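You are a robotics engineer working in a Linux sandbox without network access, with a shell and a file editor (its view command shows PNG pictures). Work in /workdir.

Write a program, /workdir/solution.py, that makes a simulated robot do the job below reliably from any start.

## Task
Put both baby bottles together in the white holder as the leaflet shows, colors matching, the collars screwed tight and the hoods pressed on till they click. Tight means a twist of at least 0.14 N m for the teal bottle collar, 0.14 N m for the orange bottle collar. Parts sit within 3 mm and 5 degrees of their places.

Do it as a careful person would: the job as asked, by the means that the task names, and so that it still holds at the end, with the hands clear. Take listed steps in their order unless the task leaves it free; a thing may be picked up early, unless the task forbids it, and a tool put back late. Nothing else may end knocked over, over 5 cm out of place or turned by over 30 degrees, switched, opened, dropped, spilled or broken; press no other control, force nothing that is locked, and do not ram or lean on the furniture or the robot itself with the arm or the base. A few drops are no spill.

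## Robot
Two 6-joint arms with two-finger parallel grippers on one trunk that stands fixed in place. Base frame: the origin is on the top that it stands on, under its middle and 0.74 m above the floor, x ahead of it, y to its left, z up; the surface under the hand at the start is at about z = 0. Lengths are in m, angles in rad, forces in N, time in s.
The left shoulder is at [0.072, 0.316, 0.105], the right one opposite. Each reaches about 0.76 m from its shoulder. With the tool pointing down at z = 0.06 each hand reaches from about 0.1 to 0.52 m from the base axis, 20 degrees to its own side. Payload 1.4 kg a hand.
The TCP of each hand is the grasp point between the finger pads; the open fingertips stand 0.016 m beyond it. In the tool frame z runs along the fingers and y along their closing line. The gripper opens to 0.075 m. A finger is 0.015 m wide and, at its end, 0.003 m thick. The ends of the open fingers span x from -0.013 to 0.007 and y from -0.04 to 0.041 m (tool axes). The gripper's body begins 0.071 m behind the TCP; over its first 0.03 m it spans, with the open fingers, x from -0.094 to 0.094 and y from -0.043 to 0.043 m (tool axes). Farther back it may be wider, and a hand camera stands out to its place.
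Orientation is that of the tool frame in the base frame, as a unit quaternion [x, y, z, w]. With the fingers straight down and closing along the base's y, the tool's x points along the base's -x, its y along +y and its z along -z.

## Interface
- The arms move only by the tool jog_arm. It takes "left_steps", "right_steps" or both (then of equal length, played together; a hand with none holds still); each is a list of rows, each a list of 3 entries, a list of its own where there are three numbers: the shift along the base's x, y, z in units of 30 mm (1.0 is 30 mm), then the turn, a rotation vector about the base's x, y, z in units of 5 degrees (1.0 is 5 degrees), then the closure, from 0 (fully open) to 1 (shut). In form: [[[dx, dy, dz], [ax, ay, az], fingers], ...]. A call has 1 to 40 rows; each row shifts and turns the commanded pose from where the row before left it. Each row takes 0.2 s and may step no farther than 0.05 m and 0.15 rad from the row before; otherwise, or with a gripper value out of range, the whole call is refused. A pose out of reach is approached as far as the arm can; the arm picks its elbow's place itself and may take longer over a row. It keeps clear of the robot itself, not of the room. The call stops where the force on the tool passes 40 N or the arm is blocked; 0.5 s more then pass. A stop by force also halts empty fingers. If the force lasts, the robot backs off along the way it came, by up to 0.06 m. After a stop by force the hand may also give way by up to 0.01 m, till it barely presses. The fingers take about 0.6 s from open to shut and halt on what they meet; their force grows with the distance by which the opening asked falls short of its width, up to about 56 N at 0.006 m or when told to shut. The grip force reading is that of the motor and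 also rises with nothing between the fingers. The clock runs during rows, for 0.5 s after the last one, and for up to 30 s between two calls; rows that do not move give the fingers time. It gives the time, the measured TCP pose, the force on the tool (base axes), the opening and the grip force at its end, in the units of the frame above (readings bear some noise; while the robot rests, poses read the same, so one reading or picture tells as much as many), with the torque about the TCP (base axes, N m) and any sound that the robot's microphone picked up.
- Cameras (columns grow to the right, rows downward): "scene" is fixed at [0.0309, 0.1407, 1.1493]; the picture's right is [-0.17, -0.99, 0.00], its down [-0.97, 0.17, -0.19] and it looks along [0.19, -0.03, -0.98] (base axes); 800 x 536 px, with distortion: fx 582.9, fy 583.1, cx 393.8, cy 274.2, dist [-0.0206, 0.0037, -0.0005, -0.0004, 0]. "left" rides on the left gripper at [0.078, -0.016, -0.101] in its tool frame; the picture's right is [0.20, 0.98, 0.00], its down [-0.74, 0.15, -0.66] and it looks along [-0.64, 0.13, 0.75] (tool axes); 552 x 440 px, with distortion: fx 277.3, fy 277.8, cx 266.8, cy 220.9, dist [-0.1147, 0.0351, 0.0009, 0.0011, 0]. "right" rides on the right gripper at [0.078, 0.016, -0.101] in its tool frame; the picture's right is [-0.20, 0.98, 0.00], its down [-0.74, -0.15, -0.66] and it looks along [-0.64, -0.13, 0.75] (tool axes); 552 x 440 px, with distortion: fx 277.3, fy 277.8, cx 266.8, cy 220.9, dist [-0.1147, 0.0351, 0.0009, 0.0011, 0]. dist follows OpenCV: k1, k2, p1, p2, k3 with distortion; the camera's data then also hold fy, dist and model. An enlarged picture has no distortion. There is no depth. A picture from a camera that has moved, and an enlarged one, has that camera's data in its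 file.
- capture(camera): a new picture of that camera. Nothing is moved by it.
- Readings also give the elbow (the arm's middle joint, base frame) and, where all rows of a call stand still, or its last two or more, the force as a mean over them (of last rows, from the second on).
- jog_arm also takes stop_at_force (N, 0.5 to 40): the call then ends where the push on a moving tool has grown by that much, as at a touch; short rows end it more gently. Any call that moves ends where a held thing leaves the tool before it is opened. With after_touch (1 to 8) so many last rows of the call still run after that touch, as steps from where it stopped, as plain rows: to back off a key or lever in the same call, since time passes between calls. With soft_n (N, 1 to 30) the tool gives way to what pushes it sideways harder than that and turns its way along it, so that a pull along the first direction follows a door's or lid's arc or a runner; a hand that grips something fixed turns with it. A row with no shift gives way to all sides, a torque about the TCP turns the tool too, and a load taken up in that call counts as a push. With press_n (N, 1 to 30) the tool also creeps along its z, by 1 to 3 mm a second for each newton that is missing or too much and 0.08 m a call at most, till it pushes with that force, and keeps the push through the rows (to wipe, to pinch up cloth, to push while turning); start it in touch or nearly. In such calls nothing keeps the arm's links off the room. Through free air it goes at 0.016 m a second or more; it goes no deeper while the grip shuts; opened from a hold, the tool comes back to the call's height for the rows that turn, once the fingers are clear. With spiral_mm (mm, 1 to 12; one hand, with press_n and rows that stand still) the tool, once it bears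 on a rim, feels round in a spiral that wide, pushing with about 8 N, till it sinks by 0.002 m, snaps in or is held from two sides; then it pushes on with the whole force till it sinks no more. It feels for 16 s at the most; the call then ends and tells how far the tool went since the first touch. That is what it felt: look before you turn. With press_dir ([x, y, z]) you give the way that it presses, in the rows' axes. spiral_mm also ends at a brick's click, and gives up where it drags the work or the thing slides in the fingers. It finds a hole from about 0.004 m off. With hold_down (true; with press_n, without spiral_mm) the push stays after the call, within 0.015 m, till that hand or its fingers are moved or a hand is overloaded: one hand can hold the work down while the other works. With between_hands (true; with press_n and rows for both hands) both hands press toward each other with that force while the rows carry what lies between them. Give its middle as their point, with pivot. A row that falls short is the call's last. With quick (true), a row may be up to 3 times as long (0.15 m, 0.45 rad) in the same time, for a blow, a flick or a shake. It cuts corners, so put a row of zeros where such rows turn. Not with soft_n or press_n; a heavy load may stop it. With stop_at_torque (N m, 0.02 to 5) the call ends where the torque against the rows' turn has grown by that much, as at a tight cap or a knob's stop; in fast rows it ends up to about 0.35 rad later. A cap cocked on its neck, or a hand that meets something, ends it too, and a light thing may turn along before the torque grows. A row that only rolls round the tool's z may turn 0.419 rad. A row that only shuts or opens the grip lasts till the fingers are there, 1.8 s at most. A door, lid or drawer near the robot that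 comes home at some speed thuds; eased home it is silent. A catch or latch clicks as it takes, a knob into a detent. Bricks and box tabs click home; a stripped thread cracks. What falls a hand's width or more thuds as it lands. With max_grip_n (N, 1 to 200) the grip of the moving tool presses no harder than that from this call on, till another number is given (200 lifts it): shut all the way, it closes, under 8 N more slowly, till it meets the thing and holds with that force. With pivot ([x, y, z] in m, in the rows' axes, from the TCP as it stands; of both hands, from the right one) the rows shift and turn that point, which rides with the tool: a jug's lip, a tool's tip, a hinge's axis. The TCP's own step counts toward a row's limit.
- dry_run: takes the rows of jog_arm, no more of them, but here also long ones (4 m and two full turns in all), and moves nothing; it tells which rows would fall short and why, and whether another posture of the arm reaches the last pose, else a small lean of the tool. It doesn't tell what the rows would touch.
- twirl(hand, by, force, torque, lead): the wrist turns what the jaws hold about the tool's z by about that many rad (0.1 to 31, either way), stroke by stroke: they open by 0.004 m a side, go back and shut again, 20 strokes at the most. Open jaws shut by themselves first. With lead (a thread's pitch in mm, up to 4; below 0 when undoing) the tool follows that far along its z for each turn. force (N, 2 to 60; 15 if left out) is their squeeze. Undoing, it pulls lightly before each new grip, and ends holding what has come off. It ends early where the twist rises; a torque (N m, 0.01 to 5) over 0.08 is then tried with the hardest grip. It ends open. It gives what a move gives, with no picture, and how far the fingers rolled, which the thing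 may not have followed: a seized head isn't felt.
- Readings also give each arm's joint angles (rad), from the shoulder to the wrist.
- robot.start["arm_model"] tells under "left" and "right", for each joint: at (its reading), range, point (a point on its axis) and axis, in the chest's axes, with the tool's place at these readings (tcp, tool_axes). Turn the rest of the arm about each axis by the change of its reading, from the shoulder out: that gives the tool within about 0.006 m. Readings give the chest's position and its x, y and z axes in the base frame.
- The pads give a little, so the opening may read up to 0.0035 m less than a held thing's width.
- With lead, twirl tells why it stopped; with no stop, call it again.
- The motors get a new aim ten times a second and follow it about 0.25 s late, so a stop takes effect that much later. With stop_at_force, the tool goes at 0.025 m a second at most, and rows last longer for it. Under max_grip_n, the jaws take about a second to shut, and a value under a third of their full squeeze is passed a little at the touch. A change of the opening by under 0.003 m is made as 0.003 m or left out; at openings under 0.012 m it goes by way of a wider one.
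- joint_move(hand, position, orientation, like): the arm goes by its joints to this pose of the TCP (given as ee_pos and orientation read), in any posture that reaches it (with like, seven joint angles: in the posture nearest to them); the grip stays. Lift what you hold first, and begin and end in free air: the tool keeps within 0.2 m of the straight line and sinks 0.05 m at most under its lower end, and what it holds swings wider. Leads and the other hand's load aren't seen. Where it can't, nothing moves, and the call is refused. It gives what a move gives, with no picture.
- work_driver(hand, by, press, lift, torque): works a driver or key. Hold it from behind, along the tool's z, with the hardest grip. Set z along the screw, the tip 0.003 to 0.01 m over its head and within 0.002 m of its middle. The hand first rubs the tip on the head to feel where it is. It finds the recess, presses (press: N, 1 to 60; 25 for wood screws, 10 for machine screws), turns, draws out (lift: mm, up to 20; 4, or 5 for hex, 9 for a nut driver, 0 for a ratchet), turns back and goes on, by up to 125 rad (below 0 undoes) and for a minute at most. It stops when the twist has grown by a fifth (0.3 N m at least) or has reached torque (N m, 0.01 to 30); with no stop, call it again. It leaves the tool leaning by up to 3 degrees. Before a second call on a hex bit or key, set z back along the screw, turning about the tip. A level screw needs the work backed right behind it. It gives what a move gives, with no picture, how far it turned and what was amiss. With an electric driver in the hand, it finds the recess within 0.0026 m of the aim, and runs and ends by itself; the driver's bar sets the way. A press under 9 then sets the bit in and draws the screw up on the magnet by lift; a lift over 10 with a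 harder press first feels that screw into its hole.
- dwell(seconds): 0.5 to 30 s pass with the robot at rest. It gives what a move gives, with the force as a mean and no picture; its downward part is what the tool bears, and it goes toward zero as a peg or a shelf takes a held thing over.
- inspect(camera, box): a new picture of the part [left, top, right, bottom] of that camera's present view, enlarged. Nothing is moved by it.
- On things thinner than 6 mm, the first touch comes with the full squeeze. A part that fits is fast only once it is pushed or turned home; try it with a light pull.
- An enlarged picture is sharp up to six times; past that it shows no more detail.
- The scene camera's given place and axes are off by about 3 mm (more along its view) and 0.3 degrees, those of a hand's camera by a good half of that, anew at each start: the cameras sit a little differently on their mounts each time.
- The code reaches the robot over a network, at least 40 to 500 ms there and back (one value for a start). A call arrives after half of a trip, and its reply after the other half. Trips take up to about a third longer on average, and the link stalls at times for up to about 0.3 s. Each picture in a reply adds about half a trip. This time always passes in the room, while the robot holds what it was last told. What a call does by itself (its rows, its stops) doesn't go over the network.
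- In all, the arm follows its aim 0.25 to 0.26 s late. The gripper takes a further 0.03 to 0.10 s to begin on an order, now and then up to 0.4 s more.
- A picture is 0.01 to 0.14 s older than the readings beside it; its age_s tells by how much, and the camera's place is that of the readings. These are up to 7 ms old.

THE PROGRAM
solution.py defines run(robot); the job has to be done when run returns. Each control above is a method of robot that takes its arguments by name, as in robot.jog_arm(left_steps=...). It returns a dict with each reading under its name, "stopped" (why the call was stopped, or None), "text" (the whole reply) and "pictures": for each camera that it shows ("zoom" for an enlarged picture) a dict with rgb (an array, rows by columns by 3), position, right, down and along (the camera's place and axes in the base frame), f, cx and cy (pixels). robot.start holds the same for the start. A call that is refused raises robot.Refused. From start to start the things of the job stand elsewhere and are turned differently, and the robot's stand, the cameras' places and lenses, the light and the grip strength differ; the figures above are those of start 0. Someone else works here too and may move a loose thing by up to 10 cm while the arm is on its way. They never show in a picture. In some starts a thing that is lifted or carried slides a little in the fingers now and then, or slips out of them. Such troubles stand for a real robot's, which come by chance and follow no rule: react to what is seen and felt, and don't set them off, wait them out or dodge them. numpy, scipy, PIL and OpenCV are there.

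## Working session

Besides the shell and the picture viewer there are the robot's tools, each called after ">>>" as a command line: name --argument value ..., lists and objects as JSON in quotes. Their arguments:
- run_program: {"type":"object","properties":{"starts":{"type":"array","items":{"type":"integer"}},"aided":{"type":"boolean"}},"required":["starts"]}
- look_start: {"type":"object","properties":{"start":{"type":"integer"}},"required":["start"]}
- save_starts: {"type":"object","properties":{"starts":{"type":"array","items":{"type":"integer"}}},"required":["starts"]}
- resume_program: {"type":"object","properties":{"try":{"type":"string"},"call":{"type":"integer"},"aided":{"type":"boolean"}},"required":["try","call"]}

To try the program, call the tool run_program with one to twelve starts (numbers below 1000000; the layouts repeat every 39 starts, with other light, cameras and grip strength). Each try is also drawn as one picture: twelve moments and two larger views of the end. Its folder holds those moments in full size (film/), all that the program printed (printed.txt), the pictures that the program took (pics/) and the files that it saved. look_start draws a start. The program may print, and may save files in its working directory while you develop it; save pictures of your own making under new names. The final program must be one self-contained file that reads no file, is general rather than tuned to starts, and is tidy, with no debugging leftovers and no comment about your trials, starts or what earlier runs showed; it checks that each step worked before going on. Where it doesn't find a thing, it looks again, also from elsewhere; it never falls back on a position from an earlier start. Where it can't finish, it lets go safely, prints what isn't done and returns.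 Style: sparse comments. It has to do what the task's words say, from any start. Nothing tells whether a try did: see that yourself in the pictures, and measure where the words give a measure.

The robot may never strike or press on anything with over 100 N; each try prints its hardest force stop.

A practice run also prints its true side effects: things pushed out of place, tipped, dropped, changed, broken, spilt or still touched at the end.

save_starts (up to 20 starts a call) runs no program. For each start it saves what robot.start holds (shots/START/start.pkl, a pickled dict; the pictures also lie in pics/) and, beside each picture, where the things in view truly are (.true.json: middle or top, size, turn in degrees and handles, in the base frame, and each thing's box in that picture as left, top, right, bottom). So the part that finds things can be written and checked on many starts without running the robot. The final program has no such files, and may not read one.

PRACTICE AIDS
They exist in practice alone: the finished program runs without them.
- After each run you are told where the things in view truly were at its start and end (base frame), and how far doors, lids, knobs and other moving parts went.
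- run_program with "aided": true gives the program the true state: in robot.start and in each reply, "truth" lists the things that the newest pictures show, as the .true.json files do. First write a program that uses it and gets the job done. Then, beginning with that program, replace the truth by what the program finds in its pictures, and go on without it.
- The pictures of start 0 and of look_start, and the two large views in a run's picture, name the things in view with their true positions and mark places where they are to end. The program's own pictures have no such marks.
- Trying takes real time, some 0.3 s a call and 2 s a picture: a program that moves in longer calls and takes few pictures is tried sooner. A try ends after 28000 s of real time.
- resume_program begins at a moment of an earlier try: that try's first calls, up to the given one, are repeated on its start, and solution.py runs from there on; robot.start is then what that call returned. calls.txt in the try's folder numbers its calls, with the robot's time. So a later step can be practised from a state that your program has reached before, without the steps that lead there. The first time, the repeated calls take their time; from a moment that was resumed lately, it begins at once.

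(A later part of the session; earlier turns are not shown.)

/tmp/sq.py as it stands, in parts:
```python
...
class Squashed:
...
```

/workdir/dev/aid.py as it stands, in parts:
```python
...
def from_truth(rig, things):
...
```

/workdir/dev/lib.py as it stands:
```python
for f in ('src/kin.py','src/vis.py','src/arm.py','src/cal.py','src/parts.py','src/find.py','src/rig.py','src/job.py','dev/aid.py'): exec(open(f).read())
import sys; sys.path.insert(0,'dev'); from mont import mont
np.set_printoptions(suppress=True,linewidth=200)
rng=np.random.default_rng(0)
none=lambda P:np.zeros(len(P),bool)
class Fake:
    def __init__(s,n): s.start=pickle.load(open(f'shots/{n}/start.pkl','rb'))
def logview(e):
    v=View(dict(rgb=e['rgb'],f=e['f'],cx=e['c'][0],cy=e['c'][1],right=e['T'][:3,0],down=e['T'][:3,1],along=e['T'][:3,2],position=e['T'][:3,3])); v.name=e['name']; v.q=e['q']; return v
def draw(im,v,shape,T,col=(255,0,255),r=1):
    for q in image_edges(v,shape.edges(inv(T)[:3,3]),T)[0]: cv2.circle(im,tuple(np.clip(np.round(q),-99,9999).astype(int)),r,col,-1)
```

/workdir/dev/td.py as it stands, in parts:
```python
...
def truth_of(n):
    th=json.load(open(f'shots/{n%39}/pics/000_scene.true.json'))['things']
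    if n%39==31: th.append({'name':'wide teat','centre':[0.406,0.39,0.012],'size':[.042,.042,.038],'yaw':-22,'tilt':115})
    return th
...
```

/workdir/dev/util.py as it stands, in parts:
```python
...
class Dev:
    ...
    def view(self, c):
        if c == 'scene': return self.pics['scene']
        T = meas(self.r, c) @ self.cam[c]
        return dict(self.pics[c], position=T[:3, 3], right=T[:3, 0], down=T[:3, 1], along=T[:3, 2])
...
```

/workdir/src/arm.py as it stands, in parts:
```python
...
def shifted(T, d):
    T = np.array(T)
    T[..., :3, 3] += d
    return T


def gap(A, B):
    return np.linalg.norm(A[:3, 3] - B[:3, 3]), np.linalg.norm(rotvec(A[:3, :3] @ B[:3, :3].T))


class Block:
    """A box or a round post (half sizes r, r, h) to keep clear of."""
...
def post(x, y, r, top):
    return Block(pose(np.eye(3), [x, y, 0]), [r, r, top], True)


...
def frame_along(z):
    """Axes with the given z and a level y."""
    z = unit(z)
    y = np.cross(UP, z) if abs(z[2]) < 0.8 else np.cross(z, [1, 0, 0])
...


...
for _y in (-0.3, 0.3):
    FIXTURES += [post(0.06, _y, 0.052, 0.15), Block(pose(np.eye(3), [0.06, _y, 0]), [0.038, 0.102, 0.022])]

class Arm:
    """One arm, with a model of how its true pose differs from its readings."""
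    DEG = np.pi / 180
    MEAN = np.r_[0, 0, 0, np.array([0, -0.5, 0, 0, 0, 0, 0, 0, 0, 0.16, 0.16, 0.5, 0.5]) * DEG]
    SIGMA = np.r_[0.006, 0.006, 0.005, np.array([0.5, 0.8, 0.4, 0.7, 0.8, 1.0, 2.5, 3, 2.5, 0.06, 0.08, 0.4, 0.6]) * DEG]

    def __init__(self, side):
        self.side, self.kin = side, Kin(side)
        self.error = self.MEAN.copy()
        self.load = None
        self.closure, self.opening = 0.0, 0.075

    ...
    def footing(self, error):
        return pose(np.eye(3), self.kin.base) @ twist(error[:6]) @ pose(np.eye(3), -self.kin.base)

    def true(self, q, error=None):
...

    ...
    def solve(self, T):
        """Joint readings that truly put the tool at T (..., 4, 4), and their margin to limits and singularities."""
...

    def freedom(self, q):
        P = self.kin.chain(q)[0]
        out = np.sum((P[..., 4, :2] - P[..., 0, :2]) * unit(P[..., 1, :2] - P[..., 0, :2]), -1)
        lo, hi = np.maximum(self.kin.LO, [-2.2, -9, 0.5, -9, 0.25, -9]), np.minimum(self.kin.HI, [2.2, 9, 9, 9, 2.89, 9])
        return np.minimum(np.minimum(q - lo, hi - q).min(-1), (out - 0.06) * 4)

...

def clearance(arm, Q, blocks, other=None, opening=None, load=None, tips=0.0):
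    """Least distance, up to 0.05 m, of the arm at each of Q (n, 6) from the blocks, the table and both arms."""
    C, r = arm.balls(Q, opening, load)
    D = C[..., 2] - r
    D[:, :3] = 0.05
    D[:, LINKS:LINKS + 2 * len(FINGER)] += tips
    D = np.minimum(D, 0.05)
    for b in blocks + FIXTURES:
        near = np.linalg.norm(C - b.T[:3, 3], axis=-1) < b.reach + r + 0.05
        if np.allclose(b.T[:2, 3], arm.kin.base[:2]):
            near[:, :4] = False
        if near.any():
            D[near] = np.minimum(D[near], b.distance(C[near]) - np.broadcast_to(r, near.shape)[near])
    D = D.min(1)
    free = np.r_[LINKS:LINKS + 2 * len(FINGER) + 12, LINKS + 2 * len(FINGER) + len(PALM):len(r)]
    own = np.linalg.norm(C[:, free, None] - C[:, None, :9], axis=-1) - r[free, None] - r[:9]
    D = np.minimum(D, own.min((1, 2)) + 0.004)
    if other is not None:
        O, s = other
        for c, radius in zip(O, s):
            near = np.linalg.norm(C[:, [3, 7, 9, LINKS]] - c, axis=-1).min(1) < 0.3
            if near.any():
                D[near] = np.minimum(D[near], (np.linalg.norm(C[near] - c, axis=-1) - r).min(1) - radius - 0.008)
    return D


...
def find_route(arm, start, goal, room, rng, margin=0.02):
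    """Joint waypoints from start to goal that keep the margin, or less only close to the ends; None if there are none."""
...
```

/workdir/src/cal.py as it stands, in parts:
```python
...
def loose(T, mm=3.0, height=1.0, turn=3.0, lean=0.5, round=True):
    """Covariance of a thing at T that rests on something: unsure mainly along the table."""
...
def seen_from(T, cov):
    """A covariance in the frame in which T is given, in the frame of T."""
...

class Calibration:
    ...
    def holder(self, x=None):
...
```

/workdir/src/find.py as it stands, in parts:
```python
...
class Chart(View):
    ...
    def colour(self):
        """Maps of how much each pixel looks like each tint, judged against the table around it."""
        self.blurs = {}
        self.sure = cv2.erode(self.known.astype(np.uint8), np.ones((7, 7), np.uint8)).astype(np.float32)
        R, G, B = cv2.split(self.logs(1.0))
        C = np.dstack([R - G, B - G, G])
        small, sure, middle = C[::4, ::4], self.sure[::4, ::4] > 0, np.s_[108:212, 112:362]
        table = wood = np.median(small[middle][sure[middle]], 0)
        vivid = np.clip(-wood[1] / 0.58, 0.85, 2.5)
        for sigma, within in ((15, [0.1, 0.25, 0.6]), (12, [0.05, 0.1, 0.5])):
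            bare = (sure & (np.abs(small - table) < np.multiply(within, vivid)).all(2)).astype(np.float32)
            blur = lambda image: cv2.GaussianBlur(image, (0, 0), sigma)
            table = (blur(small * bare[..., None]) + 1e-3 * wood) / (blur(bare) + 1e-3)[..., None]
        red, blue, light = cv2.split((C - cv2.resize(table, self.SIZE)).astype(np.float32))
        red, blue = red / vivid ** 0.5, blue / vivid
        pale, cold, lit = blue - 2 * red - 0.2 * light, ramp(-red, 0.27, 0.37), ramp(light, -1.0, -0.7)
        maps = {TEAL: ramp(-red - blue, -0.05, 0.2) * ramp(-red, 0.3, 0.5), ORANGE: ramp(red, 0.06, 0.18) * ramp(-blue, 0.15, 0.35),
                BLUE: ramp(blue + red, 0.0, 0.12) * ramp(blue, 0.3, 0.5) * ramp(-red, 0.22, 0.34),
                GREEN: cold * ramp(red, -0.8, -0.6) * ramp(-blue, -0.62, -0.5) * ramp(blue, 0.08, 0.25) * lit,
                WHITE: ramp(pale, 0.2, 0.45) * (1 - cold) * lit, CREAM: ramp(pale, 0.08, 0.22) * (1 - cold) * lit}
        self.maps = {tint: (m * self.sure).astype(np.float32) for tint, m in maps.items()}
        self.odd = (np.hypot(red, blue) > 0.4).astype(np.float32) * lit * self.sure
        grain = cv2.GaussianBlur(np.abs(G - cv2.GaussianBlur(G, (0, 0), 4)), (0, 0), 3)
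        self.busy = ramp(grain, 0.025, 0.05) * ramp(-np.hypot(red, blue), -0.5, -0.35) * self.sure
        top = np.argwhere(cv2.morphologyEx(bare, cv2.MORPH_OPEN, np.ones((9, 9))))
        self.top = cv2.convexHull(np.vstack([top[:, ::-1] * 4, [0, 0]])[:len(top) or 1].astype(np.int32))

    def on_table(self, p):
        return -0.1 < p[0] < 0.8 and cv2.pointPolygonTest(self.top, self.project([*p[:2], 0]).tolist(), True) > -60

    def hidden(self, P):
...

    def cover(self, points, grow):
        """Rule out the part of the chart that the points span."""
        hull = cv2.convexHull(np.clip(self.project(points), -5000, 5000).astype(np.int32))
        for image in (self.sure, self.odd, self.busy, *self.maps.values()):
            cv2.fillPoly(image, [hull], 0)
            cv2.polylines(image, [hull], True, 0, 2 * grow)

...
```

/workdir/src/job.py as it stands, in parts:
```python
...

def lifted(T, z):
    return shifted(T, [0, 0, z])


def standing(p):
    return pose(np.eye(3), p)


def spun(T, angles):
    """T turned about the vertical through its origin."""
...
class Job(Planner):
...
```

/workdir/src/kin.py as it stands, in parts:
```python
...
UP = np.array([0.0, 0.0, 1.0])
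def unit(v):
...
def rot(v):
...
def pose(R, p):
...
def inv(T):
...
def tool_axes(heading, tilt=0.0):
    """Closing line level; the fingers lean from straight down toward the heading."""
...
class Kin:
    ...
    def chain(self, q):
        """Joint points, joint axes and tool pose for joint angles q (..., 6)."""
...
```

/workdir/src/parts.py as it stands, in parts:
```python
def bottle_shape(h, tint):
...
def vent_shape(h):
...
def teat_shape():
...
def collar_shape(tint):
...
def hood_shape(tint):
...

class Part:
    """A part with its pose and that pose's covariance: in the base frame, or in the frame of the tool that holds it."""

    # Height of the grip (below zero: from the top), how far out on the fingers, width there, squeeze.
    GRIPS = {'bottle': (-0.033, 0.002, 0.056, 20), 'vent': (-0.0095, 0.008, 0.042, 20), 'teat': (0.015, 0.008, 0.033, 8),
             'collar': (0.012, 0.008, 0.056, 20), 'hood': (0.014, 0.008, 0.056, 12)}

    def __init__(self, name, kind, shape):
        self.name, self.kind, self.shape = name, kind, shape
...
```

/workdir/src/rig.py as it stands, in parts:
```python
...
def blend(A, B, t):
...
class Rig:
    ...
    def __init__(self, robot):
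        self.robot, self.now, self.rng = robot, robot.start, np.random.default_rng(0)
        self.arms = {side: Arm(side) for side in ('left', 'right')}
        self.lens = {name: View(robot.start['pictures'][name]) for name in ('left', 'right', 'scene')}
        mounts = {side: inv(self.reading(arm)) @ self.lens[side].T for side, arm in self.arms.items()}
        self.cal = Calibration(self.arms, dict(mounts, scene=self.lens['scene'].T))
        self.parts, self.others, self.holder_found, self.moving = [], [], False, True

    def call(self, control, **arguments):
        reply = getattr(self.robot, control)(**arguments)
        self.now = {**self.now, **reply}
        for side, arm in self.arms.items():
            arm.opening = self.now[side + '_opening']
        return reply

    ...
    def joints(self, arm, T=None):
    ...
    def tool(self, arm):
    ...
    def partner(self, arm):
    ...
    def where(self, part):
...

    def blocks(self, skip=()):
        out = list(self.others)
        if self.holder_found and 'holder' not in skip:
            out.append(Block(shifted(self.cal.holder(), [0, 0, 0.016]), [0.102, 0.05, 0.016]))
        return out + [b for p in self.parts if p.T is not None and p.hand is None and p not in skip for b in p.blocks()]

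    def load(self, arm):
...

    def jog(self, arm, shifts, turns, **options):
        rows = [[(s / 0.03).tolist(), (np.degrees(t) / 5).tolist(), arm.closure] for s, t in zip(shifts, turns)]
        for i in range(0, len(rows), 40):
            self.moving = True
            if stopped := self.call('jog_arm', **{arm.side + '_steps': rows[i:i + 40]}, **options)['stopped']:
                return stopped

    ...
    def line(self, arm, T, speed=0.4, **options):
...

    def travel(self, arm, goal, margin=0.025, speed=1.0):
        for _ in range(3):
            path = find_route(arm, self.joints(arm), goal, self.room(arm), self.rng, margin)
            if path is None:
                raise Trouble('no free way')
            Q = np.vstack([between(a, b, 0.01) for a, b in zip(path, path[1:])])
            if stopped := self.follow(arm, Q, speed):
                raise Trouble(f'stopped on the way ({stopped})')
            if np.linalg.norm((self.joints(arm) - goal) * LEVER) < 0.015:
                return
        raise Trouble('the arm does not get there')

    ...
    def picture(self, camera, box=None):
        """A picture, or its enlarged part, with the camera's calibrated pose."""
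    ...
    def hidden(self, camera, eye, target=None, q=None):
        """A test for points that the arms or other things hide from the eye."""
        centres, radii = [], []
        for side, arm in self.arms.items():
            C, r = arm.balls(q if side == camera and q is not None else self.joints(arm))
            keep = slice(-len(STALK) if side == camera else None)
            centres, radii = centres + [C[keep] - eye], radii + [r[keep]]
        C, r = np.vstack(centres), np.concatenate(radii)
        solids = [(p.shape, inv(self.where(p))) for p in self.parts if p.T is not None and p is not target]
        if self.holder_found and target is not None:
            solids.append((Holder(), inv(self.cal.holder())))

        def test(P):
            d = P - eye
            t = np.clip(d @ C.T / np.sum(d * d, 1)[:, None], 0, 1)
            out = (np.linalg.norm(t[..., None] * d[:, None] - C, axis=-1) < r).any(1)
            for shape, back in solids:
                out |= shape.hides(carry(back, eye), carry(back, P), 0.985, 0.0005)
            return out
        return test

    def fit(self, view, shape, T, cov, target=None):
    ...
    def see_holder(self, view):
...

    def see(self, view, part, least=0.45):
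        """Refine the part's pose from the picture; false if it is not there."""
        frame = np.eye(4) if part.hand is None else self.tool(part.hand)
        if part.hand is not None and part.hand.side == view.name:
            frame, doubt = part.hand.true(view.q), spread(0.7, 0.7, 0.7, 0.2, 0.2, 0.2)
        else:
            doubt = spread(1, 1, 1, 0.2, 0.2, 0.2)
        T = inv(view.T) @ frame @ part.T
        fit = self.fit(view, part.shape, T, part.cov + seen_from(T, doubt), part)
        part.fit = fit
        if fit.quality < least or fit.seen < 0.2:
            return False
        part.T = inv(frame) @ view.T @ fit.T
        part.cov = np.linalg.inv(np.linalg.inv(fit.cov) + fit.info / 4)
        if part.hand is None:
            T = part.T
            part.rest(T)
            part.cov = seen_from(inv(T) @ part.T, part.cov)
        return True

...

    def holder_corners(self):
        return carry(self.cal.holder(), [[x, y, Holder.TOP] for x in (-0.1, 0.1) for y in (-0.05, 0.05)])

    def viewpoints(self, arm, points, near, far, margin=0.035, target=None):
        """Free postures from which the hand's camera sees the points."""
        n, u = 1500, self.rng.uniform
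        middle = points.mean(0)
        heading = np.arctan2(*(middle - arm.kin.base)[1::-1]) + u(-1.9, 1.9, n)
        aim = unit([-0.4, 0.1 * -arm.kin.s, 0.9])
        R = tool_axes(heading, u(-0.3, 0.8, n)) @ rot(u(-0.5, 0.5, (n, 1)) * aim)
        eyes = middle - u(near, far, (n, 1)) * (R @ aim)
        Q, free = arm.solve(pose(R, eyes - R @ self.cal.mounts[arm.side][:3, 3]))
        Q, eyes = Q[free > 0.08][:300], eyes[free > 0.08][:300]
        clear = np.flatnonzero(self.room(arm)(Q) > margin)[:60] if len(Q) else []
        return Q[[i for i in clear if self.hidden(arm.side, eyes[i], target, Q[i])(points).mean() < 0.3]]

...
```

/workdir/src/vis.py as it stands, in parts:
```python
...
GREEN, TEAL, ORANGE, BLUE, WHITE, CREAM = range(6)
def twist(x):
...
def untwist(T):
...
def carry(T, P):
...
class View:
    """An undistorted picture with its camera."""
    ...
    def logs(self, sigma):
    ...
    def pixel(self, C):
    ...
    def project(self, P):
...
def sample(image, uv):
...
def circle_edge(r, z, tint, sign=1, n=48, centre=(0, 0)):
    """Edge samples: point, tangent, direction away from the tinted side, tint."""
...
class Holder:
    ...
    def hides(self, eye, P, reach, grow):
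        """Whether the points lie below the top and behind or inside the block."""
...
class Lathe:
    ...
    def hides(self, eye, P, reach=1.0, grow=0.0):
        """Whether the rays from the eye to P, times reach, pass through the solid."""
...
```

```bash
cd /workdir && python - <<'P'
import pickle,numpy as np
C=pickle.load(open('/tmp/c1.pkl','rb'))+pickle.load(open('/tmp/c2.pkl','rb'))
for n,k in ((12,'tall'),(25,'tall'),(18,'short b'),(15,'short b'),(4,'long'),(6,'short v'),(12,'short v'),(16,'short v'),(55,'short v'),(53,'short v'),(70,'wide'),(53,'wide'),(74,'orange bottle c'),(64,'orange bottle c'),(0,'orange bottle h')):
    L=sorted([f for m,name,T,f in C if m==n and name.startswith(k) and not isinstance(T,str)],key=lambda f:f[3])[:3]
    print(n,k,[tuple(np.round([f[0],f[2],f[3],f[4]],2).tolist()) for f in L])
P
OMP_NUM_THREADS=1 python dev/td.py 2 35
```

```text
12 tall [(0.35, 1.0, 52.62, 90.02), (0.4, 0.92, 304.09, 90.0), (0.45, 1.0, 369.35, 0.09)]
25 tall [(0.28, 1.0, 62.66, 90.0), (0.35, 1.0, 258.03, 90.01), (0.33, 1.0, 275.52, 0.11)]
18 short b [(0.37, 1.0, 17.83, 0.14), (0.34, 1.0, 38.08, 90.0), (0.37, 1.0, 193.5, 90.03)]
15 short b [(0.37, 1.0, 22.14, 0.02), (0.35, 1.0, 25.66, 90.01), (0.32, 1.0, 114.55, 0.04)]
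4 long [(0.95, 1.0, 0.68, 165.75), (0.54, 1.0, 39.32, 4.62), (0.72, 0.89, 357.0, 104.95)]
6 short v [(0.88, 0.95, 9.25, 135.66), (0.88, 0.95, 9.26, 135.7), (0.64, 1.0, 714.98, 41.19)]
12 short v [(0.92, 1.0, 132.19, 74.45), (0.63, 1.0, 920.07, 88.82), (0.5, 1.0, 1252.21, 103.74)]
16 short v [(0.81, 1.0, 1.5, 157.03), (0.81, 1.0, 1.5, 157.04), (0.89, 1.0, 446.85, 79.13)]
55 short v [(0.82, 1.0, 6.56, 157.25), (0.82, 1.0, 6.59, 157.26), (0.94, 1.0, 453.59, 79.88)]
53 short v [(0.89, 1.0, 272.62, 23.52), (0.57, 1.0, 967.87, 142.16), (0.65, 1.0, 1188.38, 116.92)]
70 wide [(0.69, 1.0, 2.62, 50.85), (0.52, 1.0, 10.02, 115.0), (0.84, 1.0, 156.15, 125.44)]
53 wide [(0.82, 1.0, 1.65, 0.03), (0.76, 1.0, 11.78, 115.01), (0.61, 1.0, 322.24, 114.85)]
74 orange bottle c [(0.76, 1.0, 20.58, 0.03), (0.75, 1.0, 20.58, 180.0), (0.66, 1.0, 34.86, 89.96)]
64 orange bottle c [(0.79, 1.0, 83.59, 0.04), (0.91, 1.0, 85.07, 179.99), (0.79, 1.0, 92.49, 90.02)]
0 orange bottle h [(0.84, 1.0, 181.28, 112.49), (0.95, 1.0, 188.37, 0.02), (0.94, 1.0, 193.82, 179.97)]
```

View /tmp/m.png

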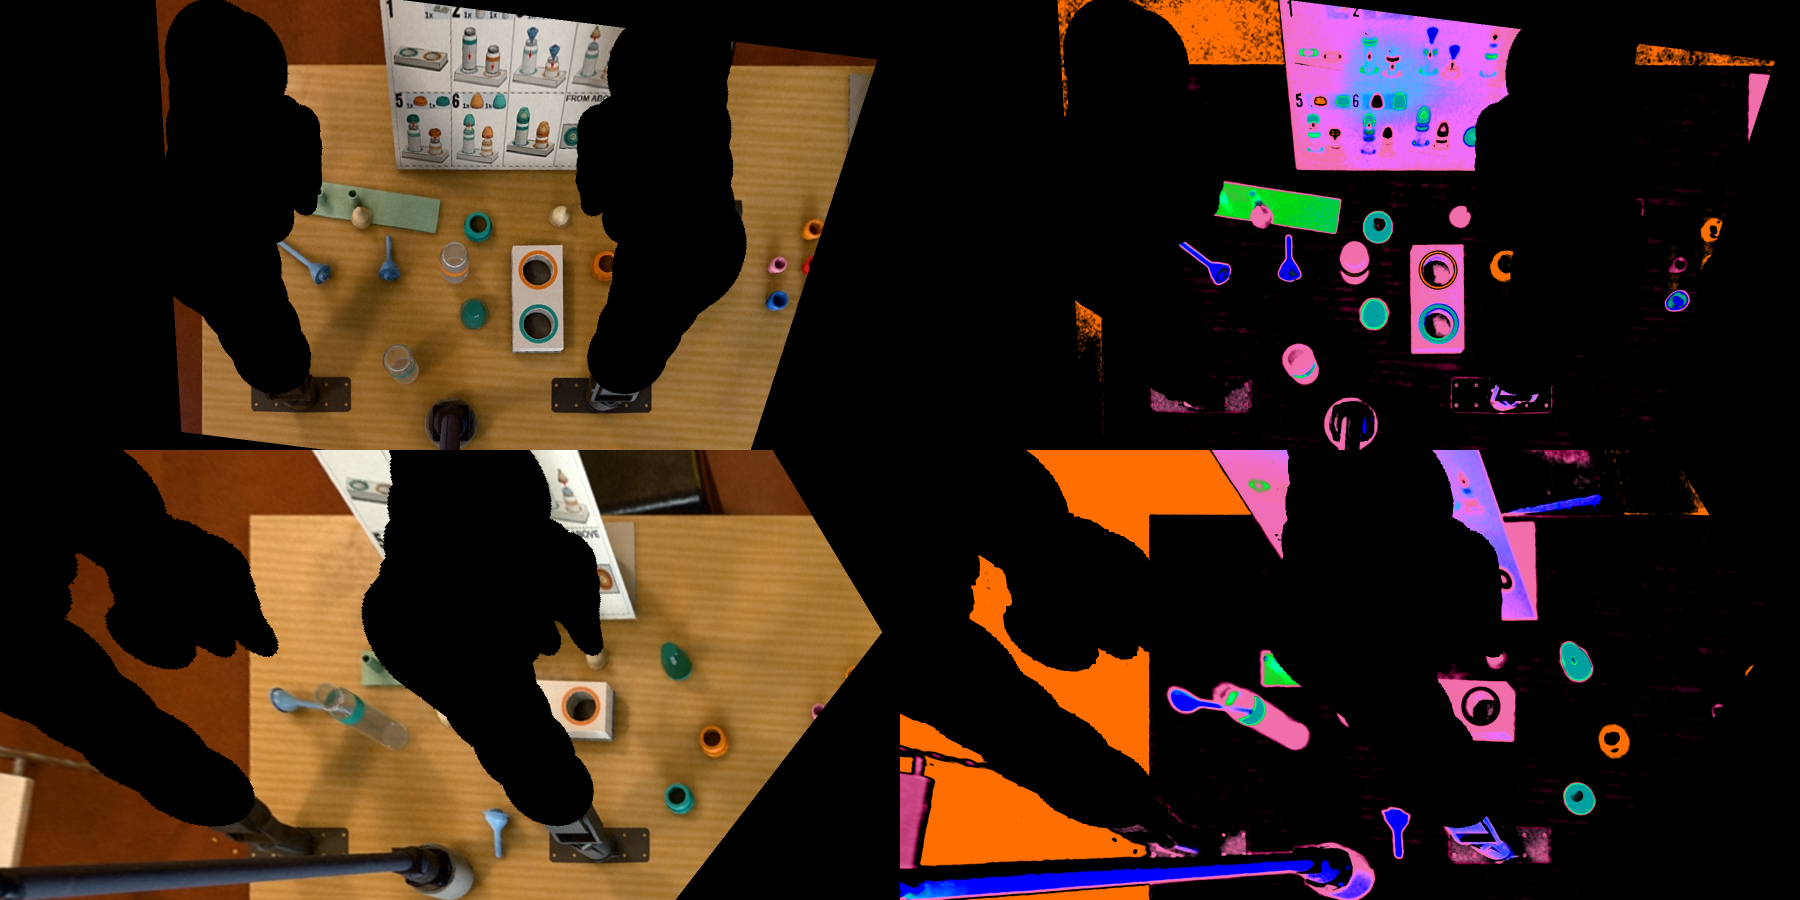

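```bash
cd /workdir && grep -rhi -o "heard[^]]*" runs/*/printed.txt | sort | uniq -c | head; ./pr 018 200 | head -50; cat dev/arc.py; cat > /tmp/a.py <<'P'
exec(open('dev/td.py').read().split("if __name__")[0])
Q={}
for n in range(0,39):
    job=Job(Fake(n)); from_truth(job,truth_of(n)); v=job.lens['scene']; v.name='scene'; v.q=None
    for p in job.parts:
        if p.kind=='vent': continue
        for k,d in enumerate(([0,0,0],[.05,.04,0])):
            T=inv(v.T)@shifted(p.T,d); f=job.fit(v,p.shape,T,loose(p.T,4,1.5,2,.3),p)
            if f.seen>.7: Q.setdefault((p.name,k),[]).append(f.quality)
for k,v in sorted(Q.items()): print(k,np.round(np.percentile(v,[0,5,50,90,100]),2))
P
OMP_NUM_THREADS=1 python /tmp/a.py
```

```text
     15 heard'
      1 heard: snap'
orange collar q0.81 s0.63 sur1 mid [ 356.7 -137.7 93.5] tilt 0.8 truth ([0.357, -0.139, 0.095], 0)
PLAN orange hood right 29.999999999999996 False
613.9 grip right F [-0.7, -0.5, -0.5] M [0.0, 0.0, 0.01] op 0.0522 8.9 [-0.1 -0.1 0.2 -0.1 -0.1 0. ]
 orange hood q0.80 s1.00 sur0 mid [ 400. -429. 86.4] tilt 0.2 truth ([0.4, -0.43, 0.086], 0)
617.3 held right F [-1.0, -1.1, -1.5] M [0.0, -0.03, 0.04] op 0.052 8.2 orange hood q0.75 s0.82 sur9 mid [ 404.2 -427. 83.4] tilt 2.4 truth ([0.4, -0.43, 0.086], 0) [ 4. -1. 25.4 0.3 -152.3 0.6]
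623.5 hover right F [0.3, 0.0, 0.5] M [0.0, -0.03, 0.0] op 0.052 8.3 orange hood q0.80 s0.80 sur1 mid [ 355.3 -140.2 176.5] tilt 5.2 truth ([0.353, -0.142, 0.179], 2) orange collar q0.61 s0.66 sur1 mi
626.0 down right F [-1.1, 0.1, 0.1] M [0.02, 0.04, -0.01] op 0.052 7.9 40.1 hoo:[ 356 -138 162] y2 t7 col:[ 357 -139 95] y-98 t0 bot:[ 357 -139 51] y69 t0
628.2 down right F [1.0, -0.6, -0.3] M [0.03, 0.0, 0.01] op 0.0554 12.5 20.8 hoo:[ 354 -139 143] y2 t8 col:[ 357 -139 95] y-98 t0 bot:[ 357 -139 51] y69 t0
629.8 down right F [1.2, 0.1, 3.8] M [-0.05, 0.05, -0.05] op 0.0554 12.5 9.6 hoo:[ 356 -138 132] y2 t7 col:[ 358 -139 95] y-98 t1 bot:[ 357 -139 51] y69 t1
630.8 down right F [0.0, -0.2, 2.9] M [0.01, 0.0, 0.01] op 0.0554 11.7 5.0 hoo:[ 354 -139 128] y1 t4 col:[ 359 -138 96] y-98 t2 bot:[ 358 -139 52] y69 t2
634.1 grip right F [-1.5, -1.3, -0.1] M [0.01, -0.05, -0.02] op 0.055 23.6 
635.1 F4 right F [1.9, 1.0, 3.8] M [-0.01, 0.08, -0.02] op 0.055 23.9 [-1. -0.4 -3.5] hoo:[ 353 -140 122] y0 t3 col:[ 355 -140 96] y-97 t1 []
636.0 F8 right F [1.3, 0.8, 7.4] M [-0.07, 0.13, 0.01] op 0.055 24.1 [-0.5 -0. -4.8] hoo:[ 354 -140 121] y0 t2 col:[ 355 -140 95] y-97 t1 []
637.0 F12 right F [1.7, -0.2, 12.1] M [0.01, 0.16, 0.01] op 0.0548 24.0 [ 0.1 0.3 -5.9] hoo:[ 355 -139 121] y0 t1 col:[ 356 -139 95] y-97 t1 []
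638.0 F16 right F [0.2, -0.5, 17.6] M [-0.02, 0.12, 0.01] op 0.0548 24.1 [ 0.1 0.8 -6.8] hoo:[ 356 -139 121] y0 t1 col:[ 357 -139 95] y-97 t0 []
638.9 F20 right F [-0.9, -0.9, 18.7] M [-0.04, 0.05, -0.04] op 0.0548 23.7 [ 0.8 0.5 -8.7] hoo:[ 357 -139 121] y0 t0 col:[ 357 -139 95] y-97 t0 []
640.5 F25 right F [-1.0, -1.8, 20.7] M [-0.1, 0.05, 0.02] op 0.0548 22.0 [ 0.2 -0.2 -13.4] hoo:[ 358 -139 121] y-1 t0 col:[ 357 -139 95] y-97 t0 []
642.1 F30 right F [-1.6, -2.1, 24.4] M [-0.07, -0.07, -0.04] op 0.0546 21.7 [ -0.6 -0.9 -16.4] hoo:[ 358 -139 121] y-2 t1 col:[ 357 -139 95] y-97 t0 []
644.1 F35 right F [-2.3, -0.4, 23.3] M [-0.05, -0.07, 0.02] op 0.0542 25.0 [ -0.8 -2.1 -20.1] hoo:[ 358 -139 120] y-3 t0 col:[ 357 -139 95] y-98 t0 ['heard: snap'] ['heard']
646.1 F20 right F [1.2, 0.2, 10.8] M [0.04, -0.05, 0.08] op 0.0542 25.2 [ 1.1 0.4 -13. ] hoo:[ 357 -139 120] y-4 t0 col:[ 357 -139 95] y-98 t0 ['heard']
647.9 F10 right F [0.6, -0.2, -2.8] M [0.07, -0.19, -0.03] op 0.0542 25.1 [ 0.3 -1.6 -9.5] hoo:[ 355 -141 122] y-4 t0 col:[ 355 -141 97] y-98 t0 ['heard']
649.6 F0 right F [1.7, 0.9, -0.8] M [-0.03, -0.04, -0.01] op 0.0542 25.3 [ 0.3 -1.6 -1.9] hoo:[ 355 -141 129] y-4 t1 col:[ 355 -142 104] y-98 t1 ['heard']
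654.3 left right F [-1.3, -0.5, -0.8] M [0.01, -0.06, -0.01] op 0.075 0.0 orange hood q0.58 s1.00 sur7 mid [ 355.7 -141.7 119.6] tilt 1.6 truth ([0.356, -0.142, 0.12], 0)
1.115974453409004
663.4 F4 right F [-2.1, -0.2, -1.4] M [0.06, -0.03, -0.01] op 0.0 28.8 [-2.9 -0.9 -4.2] hoo:[ 356 -142 120] y-4 t0 col:[ 356 -142 95] y-98 t0 ['heard']
664.4 F8 right F [2.3, 0.4, 7.8] M [-0.06, 0.06, 0.06] op 0.0 28.5 [-1.9 -1.4 -5.1] hoo:[ 357 -141 120] y-4 t1 col:[ 357 -141 95] y-98 t0 ['heard']
665.5 F12 right F [-3.3, -2.7, 9.2] M [-0.02, 0.06, 0.03] op 0.0 28.8 [-0.4 -0. -6. ] hoo:[ 359 -140 120] y-4 t1 col:[ 358 -141 95] y-98 t1 ['heard']
666.4 F16 right F [-2.0, -1.4, 15.3] M [-0.12, 0.1, -0.03] op 0.0 28.7 [ 1.9 1.8 -6.5] hoo:[ 361 -139 121] y-4 t3 col:[ 360 -139 96] y-98 t3 ['heard']
667.4 F20 right F [-3.0, -1.1, 16.0] M [-0.12, 0.02, 0.07] op 0.0 28.7 [ 4.1 3.3 -8.7] hoo:[ 364 -137 121] y-4 t4 col:[ 362 -138 96] y-98 t4 ['heard']
668.9 F25 right F [-3.2, -1.2, 20.3] M [-0.04, -0.01, -0.01] op 0.0 28.5 [ 3.5 2.2 -12.1] hoo:[ 364 -137 121] y-4 t4 col:[ 362 -138 96] y-98 t4 ['heard']
670.5 F30 right F [-6.0, -3.4, 27.3] M [-0.1, 0.05, -0.05] op 0.0 28.8 [ 3.9 1.9 -14.1] hoo:[ 365 -136 121] y-4 t5 col:[ 363 -138 96] y-98 t4 ['heard']
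672.1 F35 right F [-3.6, -2.7, 32.5] M [-0.12, 0.08, -0.03] op 0.0 28.4 [ 6.2 4.3 -14.9] hoo:[ 367 -135 122] y-4 t6 col:[ 365 -136 97] y-98 t6 ['heard']
674.0 F20 right F [-2.1, -1.0, 15.7] M [-0.01, -0.01, -0.05] op 0.0 29.1 [11.2 6.6 -6.9] hoo:[ 370 -133 122] y-4 t9 col:[ 367 -135 97] y-98 t9 ['heard']
675.8 F10 right F [-1.4, -1.4, 5.1] M [0.01, 0.02, -0.01] op 0.0 28.8 [ 1.8 0.7 -5. ] hoo:[ 360 -139 121] y-4 t3 col:[ 359 -140 96] y-98 t3 ['heard']
677.5 F0 right F [2.5, 1.0, 1.1] M [-0.04, 0.03, -0.02] op 0.0 28.3 [-0.1 -0.1 0. ] hoo:[ 356 -142 120] y-4 t0 col:[ 356 -142 95] y-99 t0 ['heard']
exec(open('dev/lib.py').read())
import json
def longest(ok, Q):
    n=len(ok); best=(0,0); 
    link=ok & np.roll(ok,-1) & (np.abs(np.roll(Q,-1,0)-Q).max(1)<0.35)
    for i in range(n):
        if link[i] and not link[i-1]:
            k=0
            while link[(i+k)%n] and k<n: k+=1
            best=max(best,(k,i))
    return best
A=np.radians(np.arange(0,360,5))
for n in range(0,39):
    job=Job(Fake(n)); th=json.load(open(f'shots/{n}/pics/000_scene.true.json')); th=th if isinstance(th,list) else th['things']
    from_truth(job,th)
    L=[o for o in th if o['name']=='leaflet']
    if L: job.others[0]=Block(pose(rot([0,0,np.radians(L[0]['yaw']+90)])@rot([0,0.49,0]),L[0]['centre']),[0.01,0.215,0.155])
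    H=job.cal.holder(); job.parts=[]
    for x,h in((-.052,140),(.052,90)):
        b=Part('b','bottle',bottle_shape(h,TEAL)); b.T=standing(carry(H,[x,0,.006])); t=Part('t','teat',teat_shape()); t.T=lifted(b.T,h/1000+.003); c=Part('c','collar',collar_shape(TEAL)); c.T=lifted(b.T,h/1000-.007); job.parts+=[b,t,c]
    s='%2d %s '%(n,np.round(job.cal.x[50:],2))
    for k in(0,3):
        b,t,c=job.parts[k:k+3]; s+=' | '
        for arm in job.arms.values():
            r=[]
            for lean in (0,10,20,30,45,60):
                R=tool_axes(A,np.radians(lean)); T=c.T@pose(R,0.005*UP-0.006*R[...,2])
                Q,free=arm.solve(T); ok=free>0.04
                if ok.any(): ok[ok]=clearance(arm,Q[ok],job.blocks([b,t,c]),None,0.07)>0.008
                r.append(longest(ok,Q)[0]*5)
            s+=' '.join('%3d'%v for v in r)+' ;'
    print(s)
('orange bottle collar', 0) [0.56 0.62 0.78 0.83 0.87]
('orange bottle collar', 1) [0.05 0.08 0.16 0.23 0.33]
('orange bottle hood', 0) [0.68 0.71 0.91 0.99 1.  ]
('orange bottle hood', 1) [0.05 0.06 0.13 0.27 0.94]
('short baby bottle', 0) [0.42 0.49 0.66 0.75 0.78]
('short baby bottle', 1) [0.1  0.12 0.24 0.3  0.44]
('tall baby bottle', 0) [0.32 0.35 0.77 0.94 0.99]
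('tall baby bottle', 1) [0.11 0.13 0.23 0.34 0.38]
('teal bottle collar', 0) [0.71 0.79 0.96 1.   1.  ]
('teal bottle collar', 1) [0.03 0.04 0.1  0.18 0.2 ]
('teal bottle hood', 0) [0.45 0.49 0.8  0.99 1.  ]
('teal bottle hood', 1) [0.01 0.02 0.08 0.13 0.23]
('wide teat', 0) [0.38 0.45 0.79 1.   1.  ]
('wide teat', 1) [0.02 0.1  0.26 0.43 0.64]
```

```bash
cd /workdir && cp -r src src_old1 && python - <<'P'
s=open('src/parts.py').read()
a=s.index("class Part:")
s=s[:a]+'''class Squashed:
    """A shape squeezed along its y."""

    def __init__(self, shape, ratio):
        self.shape, self.scale = shape, np.array([1, ratio, 1])

    def edges(self, eye):
        return self.shape.edges(eye / self.scale) * np.r_[self.scale, self.scale, 1 / self.scale, 1]


class Part:
    """A part with its pose and that pose's covariance: in the base frame, or in the frame of the tool that holds it."""

    # Height of the grip (below zero: from the top), how far out on the fingers, width there, squeeze.
    GRIPS = {'bottle': (-0.033, 0.002, 0.056, 20), 'vent': (-0.0095, 0.008, 0.042, 20), 'teat': (0.015, 0.008, 0.033, 7),
             'collar': (0.012, 0.008, 0.056, 20), 'hood': (0.014, 0.008, 0.056, 10)}

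    def __init__(self, name, kind, shape):
        self.name, self.kind, self.shape = name, kind, shape
        self.tint, self.soft = shape.tint[0], kind in ('teat', 'hood')
        self.level, self.tip, self.width, self.squeeze = self.GRIPS[kind]
        self.level %= shape.height
        self.span = min(self.width + 0.024, 0.075)
        self.T = self.cov = self.hand = None
        self.seated, self.members, self.refuted = False, [self], []

    def looks(self):
        squeezed = self.soft and self.hand is not None
        return Squashed(self.shape, np.clip((self.hand.opening + 0.0005) / self.width, 0.75, 1)) if squeezed else self.shape

    def spread(self, *sigmas):
        """Covariance of shifts, and of turns about the place of the grip."""
        return seen_from(standing(-self.level * UP), spread(*sigmas, 0))

    def grasp(self, heading, tilt):
        """Tool poses in the part's frame."""
        R = tool_axes(heading, tilt)
        return pose(R, self.level * UP - self.tip * R[..., 2])

    def attitudes(self):
        """The ways in which the part can lie on the table, the usual one first."""
        slant = np.degrees(np.arctan2(self.shape.height - 0.013, 0.016))
        tilts = {'bottle': (0, 90), 'vent': (slant,), 'teat': (0, 115), 'collar': (0, 180, 90), 'hood': (0, 180, 113)}[self.kind]
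        return [self.on_table(R) for R in rot(np.radians(tilts)[:, None] * [0, 1, 0])]

    def on_table(self, R):
        return pose(R, -R @ (self.level * UP) * [1, 1, 0] - (self.outline() @ R[2]).min() * UP)

    def rest(self, T):
        self.T, self.hand = pose(frame_along(T[:3, 2]), T[:3, 3]), None

    def headroom(self, T):
        """How far the fingers must rise from their grip to pass over the part at T."""
        return carry(T, self.outline())[:, 2].max() - carry(T, self.level * UP)[2] + 0.03

    def outline(self):
        return np.vstack([circle_edge(r, z, 0, n=14)[:, :3] for r, z in self.shape.P[1:-1]])

    def blocks(self):
        P, out = self.shape.P, []
        cuts = {'vent': (0, self.shape.height - 0.04), 'teat': (0, 0.004, 0.024), 'hood': (0, 0.032)}.get(self.kind, (0,))
        for lo, hi in zip(cuts, cuts[1:] + (self.shape.height,)):
            r = np.interp(np.linspace(lo + 1e-4, hi - 1e-4, 50), P[1:-1, 1], P[1:-1, 0]).max()
            out.append(Block(self.T @ standing([0, 0, (lo + hi) / 2]), [r, r, (hi - lo) / 2], True))
        return out

    def balls(self):
        """Balls in the part's frame that roughly fill it."""
        P, out = self.shape.P, []
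        for z in np.arange(0.006, self.shape.height, 0.012):
            r = np.interp(np.linspace(z - 0.006, z + 0.006, 9), P[1:-1, 1], P[1:-1, 0]).max()
            turns = np.arange(8) * np.pi / 4 if r > 0.01 else [0]
            out += [[max(r - 0.007, 0) * np.cos(a), max(r - 0.007, 0) * np.sin(a), z, 0.007] for a in turns]
        return np.array(out)


class Stack:
    """A hole of the holder, the parts that belong there, and the heights of those that are in place."""
    FLOOR, PITCH, TRAVEL = 0.006, 0.003, 0.006
    hand, soft = None, False

    def __init__(self, colour, tint, size, x, height):
        self.colour, self.x, self.level = colour, x, height / 1000
        self.parts = [Part(f'{size} bottle', 'bottle', bottle_shape(height, tint)), Part(f'{size} vent', 'vent', vent_shape(height + 1)),
                      Part('teat', 'teat', teat_shape()), Part(f'{colour} collar', 'collar', collar_shape(tint)),
                      Part(f'{colour} hood', 'hood', hood_shape(tint))]
        self.members, self.fast, self.T, self.cov = {}, set(), None, None

    def height(self, part):
        """Where the part comes to rest before it is screwed or pressed."""
        return {'bottle': 0, 'vent': 0.01, 'teat': self.level + 0.003, 'collar': self.level - 0.005, 'hood': self.level + 0.001}[part.kind]

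    def above(self, z):
        return standing(carry(self.T, self.level * UP) + (z - self.level) * UP)

    def rest(self, T):
        self.T = T
        for part, z in self.members.items():
            part.T = T @ standing(z * UP)

    def steady(self):
        """Take the stack to stand upright under its rim, as it does when left alone."""
        self.rest(standing([*self.above(0)[:2, 3], self.FLOOR]))
        self.cov = loose(self.T, 1.5, 0.5, 0, 0.4)

    def looks(self):
        return self

    def outline(self):
        P = np.vstack([part.outline() + z * UP for part, z in self.members.items()])
        return P[P[:, 2] > self.level - 0.05]

    def edges(self, eye):
        out = []
        for part, z in self.members.items():
            E = part.shape.edges(eye - z * UP) + np.r_[z * UP, np.zeros(7)]
            for other, h in self.members.items():
                if other is not part:
                    E = E[~other.shape.hides(eye - h * UP, E[:, :3] - h * UP, 0.985, 0.0005)]
            out.append(E)
        return np.vstack(out)
'''
open('src/parts.py','w').write(s)

s=open('src/arm.py').read()
s=s.replace('''def gap(A, B):''','''def lifted(T, z):
    return shifted(T, np.multiply.outer(z, UP))


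def standing(p):
    return pose(np.eye(3), p)


def gap(A, B):''')
s=s.replace("pose(np.eye(3), [x, y, 0])","standing([x, y, 0])").replace("pose(np.eye(3), [0.06, _y, 0])","standing([0.06, _y, 0])")
s=s.replace("pose(np.eye(3), self.kin.base) @ twist(error[:6]) @ pose(np.eye(3), -self.kin.base)","standing(self.kin.base) @ twist(error[:6]) @ standing(-self.kin.base)")
s=s.replace("        self.load = None\n","")
s=s.replace('''    def freedom(self, q):''','''    def levers(self, q):
        """Torque on each joint from a newton that pushes the tool upward."""
        P, A, _, p = self.kin.chain(q)
        return np.cross(A, p[..., None, :] - P)[..., 2]

    def leaning(self, q, force):
        """The aim at which the soft joints, held at q, push down with that force."""
        return q - force * self.levers(q) / self.STIFF

    def freedom(self, q):''')
s=s.replace("    DEG = np.pi / 180\n","    DEG, STIFF = np.pi / 180, np.array([330, 330, 330, 12, 12, 12])\n")
s=s.replace("load=None, tips=0.0):","load=None, tips=0.0, floor=0.0):").replace("    D = C[..., 2] - r\n","    D = C[..., 2] - r - floor\n")
open('src/arm.py','w').write(s)

s=open('src/find.py').read()
s=s.replace('''    def cover(self, points, grow):
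        """Rule out the part of the chart that the points span."""
        hull = cv2.convexHull(np.clip(self.project(points), -5000, 5000).astype(np.int32))
''','''    def hull(self, points):
        return cv2.convexHull(np.clip(self.project(points), -5000, 5000).astype(np.int32))

    def cover(self, hull, grow):
''')
s=s.replace('''        self.top = cv2.convexHull(np.vstack([top[:, ::-1] * 4, [0, 0]])[:len(top) or 1].astype(np.int32))

    def on_table(self, p):
        return -0.1 < p[0] < 0.8 and cv2.pointPolygonTest(self.top, self.project([*p[:2], 0]).tolist(), True) > -60
''','''        self.table = np.zeros_like(self.sure)
        if len(top):
            cv2.fillPoly(self.table, [cv2.convexHull(4 * top[:, ::-1].astype(np.int32))], 1)
        for image in (self.odd, self.busy, self.maps[ORANGE]):
            image *= self.table
        self.near = cv2.dilate(self.table, np.ones((121, 121)))

    def on_table(self, p):
        return -0.1 < p[0] < 0.8 and sample(self.near, self.project([[[*p[:2], 0]]]))[0, 0] > 0.5

    def clutter(self, width):
        """Outlines of the patches that are not table and are that many mm wide at least."""
        odd = cv2.morphologyEx(self.odd, cv2.MORPH_CLOSE, np.ones((width // 6, width // 6))) > 0.5
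        odd = cv2.morphologyEx(odd.astype(np.uint8), cv2.MORPH_OPEN, np.ones((width, width)))
        return cv2.findContours(odd, cv2.RETR_EXTERNAL, cv2.CHAIN_APPROX_SIMPLE)[0]

    def plain(self, points):
        """Whether the chart shows an even ground at all the points."""
        uv = self.project(points)[None]
        return sample(self.sure, uv).min() > 0.5 and np.ptp(sample(self.logs(1.0), uv)[..., 1]) < 0.2
''')
open('src/find.py','w').write(s)

s=open('src/rig.py').read()
s=s.replace('''        self.parts, self.others, self.holder_found, self.moving = [], [], False, True
''','''        self.stacks = [Stack('orange', ORANGE, 'short', Holder.HOLE, 90), Stack('teal', TEAL, 'tall', -Holder.HOLE, 140)]
        self.parts = [part for stack in self.stacks for part in stack.parts]
        self.others, self.heard, self.holder_found, self.moving = [], '', False, True
''')
s=s.replace('''        self.now = {**self.now, **reply}
''','''        self.now, self.heard = {**self.now, **reply}, self.heard + str(reply.get('heard', ''))
''')
a=s.index("    def blocks(self, skip=()):"); b=s.index("    def jog(self")
s=s[:a]+'''    def held(self, arm):
        return next((part for part in self.parts if part.hand is arm), None)

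    def missing(self):
        return [part for part in self.parts if part.T is None]

    def blocks(self, skip=()):
        out = self.others + [Block(lifted(self.cal.holder(), 0.016), [0.102, 0.05, 0.016])] * self.holder_found
        return out + [b for p in self.parts if p.T is not None and p.hand is None and p not in skip for b in p.blocks()]

    def load(self, arm):
        if part := self.held(arm):
            return np.c_[carry(part.T, part.balls()[:, :3]), part.balls()[:, 3]]

    def room(self, arm, floor=0.0):
        """Clearance of the arm's postures; parts that have not been found may stand anywhere."""
        other, floor = self.partner(arm), max([floor] + [part.shape.height for part in self.missing()])
        blocks, load, balls = self.blocks(), self.load(arm), other.balls(self.joints(other), load=self.load(other))
        return lambda Q: clearance(arm, Q, blocks, balls, None, load, floor=floor)

'''+s[b:]
s=s.replace('''    def travel(self, arm, goal, margin=0.025, speed=1.0):
        for _ in range(3):
            path = find_route(arm, self.joints(arm), goal, self.room(arm), self.rng, margin)
''','''    def lower(self, arm, T):
        """Go down to T by short moves; false, with the push taken back, where something holds the tool up."""
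        start = self.tool(arm)
        aims = blend(start, T, np.linspace(0, 1, int(gap(start, T)[0] / 0.008) + 2))
        lag = 0.0
        for aim in aims[1:]:
            self.line(arm, lifted(aim, lag), 0.2)
            lag = self.tool(arm)[2, 3] - aim[2, 3]
            if lag > 0.005:
                self.line(arm, lifted(self.tool(arm), lag))
                return False
        return True

    def travel(self, arm, goal, margin=0.025, speed=1.0, floor=0.0):
        for _ in range(3):
            if np.abs(self.joints(arm) - goal).max() < 0.01:
                return
            path = find_route(arm, self.joints(arm), goal, self.room(arm, floor), self.rng, margin)
''')
s=s.replace("if p.T is not None and p is not target]","if p.T is not None and not (target and p in target.members)]")
a=s.index("    def see(self, view, part"); b=s.index("    def holder_corners")
s=s[:a]+'''    def see(self, view, body, wide=None):
        """Refine the pose of a part or stack, in the wide covariance if that suits the picture better; false if it is not there."""
        if body.hand is None:
            frame, doubt = np.eye(4), 2 * self.cal.doubt(view.name, view.q)
        else:
            frame, doubt = body.hand.true(view.q), spread(0.5, 0.5, 0.5, 0.15, 0.15, 0.15)
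        T = inv(view.T) @ frame @ body.T
        fit = self.fit(view, body.looks(), T, body.cov + seen_from(T, doubt), body)
        if wide is not None and fit.quality < 0.85:
            other = self.fit(view, body.looks(), T, wide + seen_from(T, doubt), body)
            fit = other if other.quality > fit.quality + 0.1 and other.seen > 0.7 * fit.seen else fit
        if fit.quality < 0.4 or fit.seen < 0.2:
            return False
        ray, squeezed = unit(inv(T)[:3, 3] - body.level * UP), body.soft and body.hand is not None
        noise = spread(0.4, 0.4, 0.4, *[2.5 if squeezed else 0.7] * 3)
        noise[:3, :3] += np.outer(ray, ray) * (0.003 if squeezed else 0.001) ** 2
        T, body.cov = fit.tempered(seen_from(standing(-body.level * UP), noise))
        body.T = T = inv(frame) @ view.T @ T
        if body.hand is None:
            body.rest(T)
            body.cov = seen_from(inv(T) @ body.T, body.cov)
        return True

    def close_up(self, camera, bodies, margin=0.012):
        return self.picture(camera, self.frame(camera, np.vstack([carry(self.where(b), b.outline()) for b in bodies]), margin))

    def look_at_holder(self, camera, margin=0.012):
        return self.see_holder(self.picture(camera, self.frame(camera, self.holder_corners(), margin)))

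'''+s[b:]
a=s.index("    def viewpoints(")
s=s[:a]+'''    def viewpoints(self, arm, points, near, far, target=None, floor=0.0):
        """Free postures from which the hand's camera sees the points, and the camera's places."""
        n, u = 2500, self.rng.uniform
        middle = points.mean(0)
        heading = np.arctan2(*(middle - arm.kin.base)[1::-1]) + u(-1.9, 1.9, n)
        aim = unit([-0.4, 0.1 * -arm.kin.s, 0.9])
        R = tool_axes(heading, u(-0.3, 0.8, n))
        aims = unit(aim + u([-0.1, -0.3, 0], [0.55, 0.3, 0], (n, 3)))
        R = R @ rot(u(-0.5, 0.5, (n, 1)) * aim)
        eyes = middle - u(near, far, (n, 1)) * np.einsum('nij,nj->ni', R, aims)
        Q, free = arm.solve(pose(R, eyes - R @ self.cal.mounts[arm.side][:3, 3]))
        Q, eyes = Q[free > 0.08][:400], eyes[free > 0.08][:400]
        clear = np.flatnonzero(self.room(arm, floor)(Q) > 0.025)[:80] if len(Q) else []
        clear = [i for i in clear if self.hidden(arm.side, eyes[i], target, Q[i])(points).mean() < 0.3]
        return Q[clear], eyes[clear]

    def calibrate(self, arm, views=6):
        """Look at the holder from well spread postures, above all parts, to learn the arm's true geometry."""
        points, floor = carry(self.cal.holder(), Holder().edges(UP)[::6, :3]), max(p.shape.height for p in self.parts)
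        Q, used, good = self.viewpoints(arm, points, 0.24, 0.42, floor=floor)[0], [], 0
        while len(Q) > len(used) and good < views and len(used) < good + 4:
            novelty = np.min([np.linalg.norm((Q - q) * [1, 1, 1, 1, 1, 0.5], axis=1) for q in used or [self.joints(arm)]], 0)
            used.append(Q[np.argmax(novelty if used else -novelty)])
            self.travel(arm, used[-1], 0.03, floor=floor)
            good += self.look_at_holder(arm.side, 0.012 if good else 0.045)
        return good >= 3
'''
open('src/rig.py','w').write(s)

s=open('src/vis.py').read()
s+='''
    def tempered(self, noise):
        """Pose and covariance, allowing for errors of that covariance in what the picture says."""
        stiff, damp = np.linalg.inv(self.cov), np.linalg.inv(np.eye(6) + self.info @ noise)
        cov = np.linalg.inv(stiff + damp @ self.info)
        return self.prior @ twist(cov @ damp @ (stiff + self.info) @ untwist(inv(self.prior) @ self.T)), (cov + cov.T) / 2
'''
open('src/vis.py','w').write(s)
P
cat > /tmp/a.py <<'P'
for f in ('src/kin.py','src/vis.py','src/arm.py'): exec(open(f).read())
import pickle
s=pickle.load(open('shots/0/start.pkl','rb'))
v=View(s['pictures']['right']); a=Arm('right')
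T=pose(Rot.from_quat(s['right_orientation']).as_matrix(),s['right_ee_pos']); M=inv(T)@v.T
for ax in (-0.75,-0.5,-.4,-.2,0,.15):
    d=unit([ax,-0.1,0.9]); print(ax,v.pixel(d@M[:3,:3]))
P
python /tmp/a.py
```

```text
-0.75 [279.83280311 216.09671056]
-0.5 [268.0356993 164.7722402]
-0.4 [262.20040148 139.38519819]
-0.2 [247.79305303  76.7045996 ]
0 [228.04628067  -9.20569235]
0.15 [207.65842872 -97.90506468]
```

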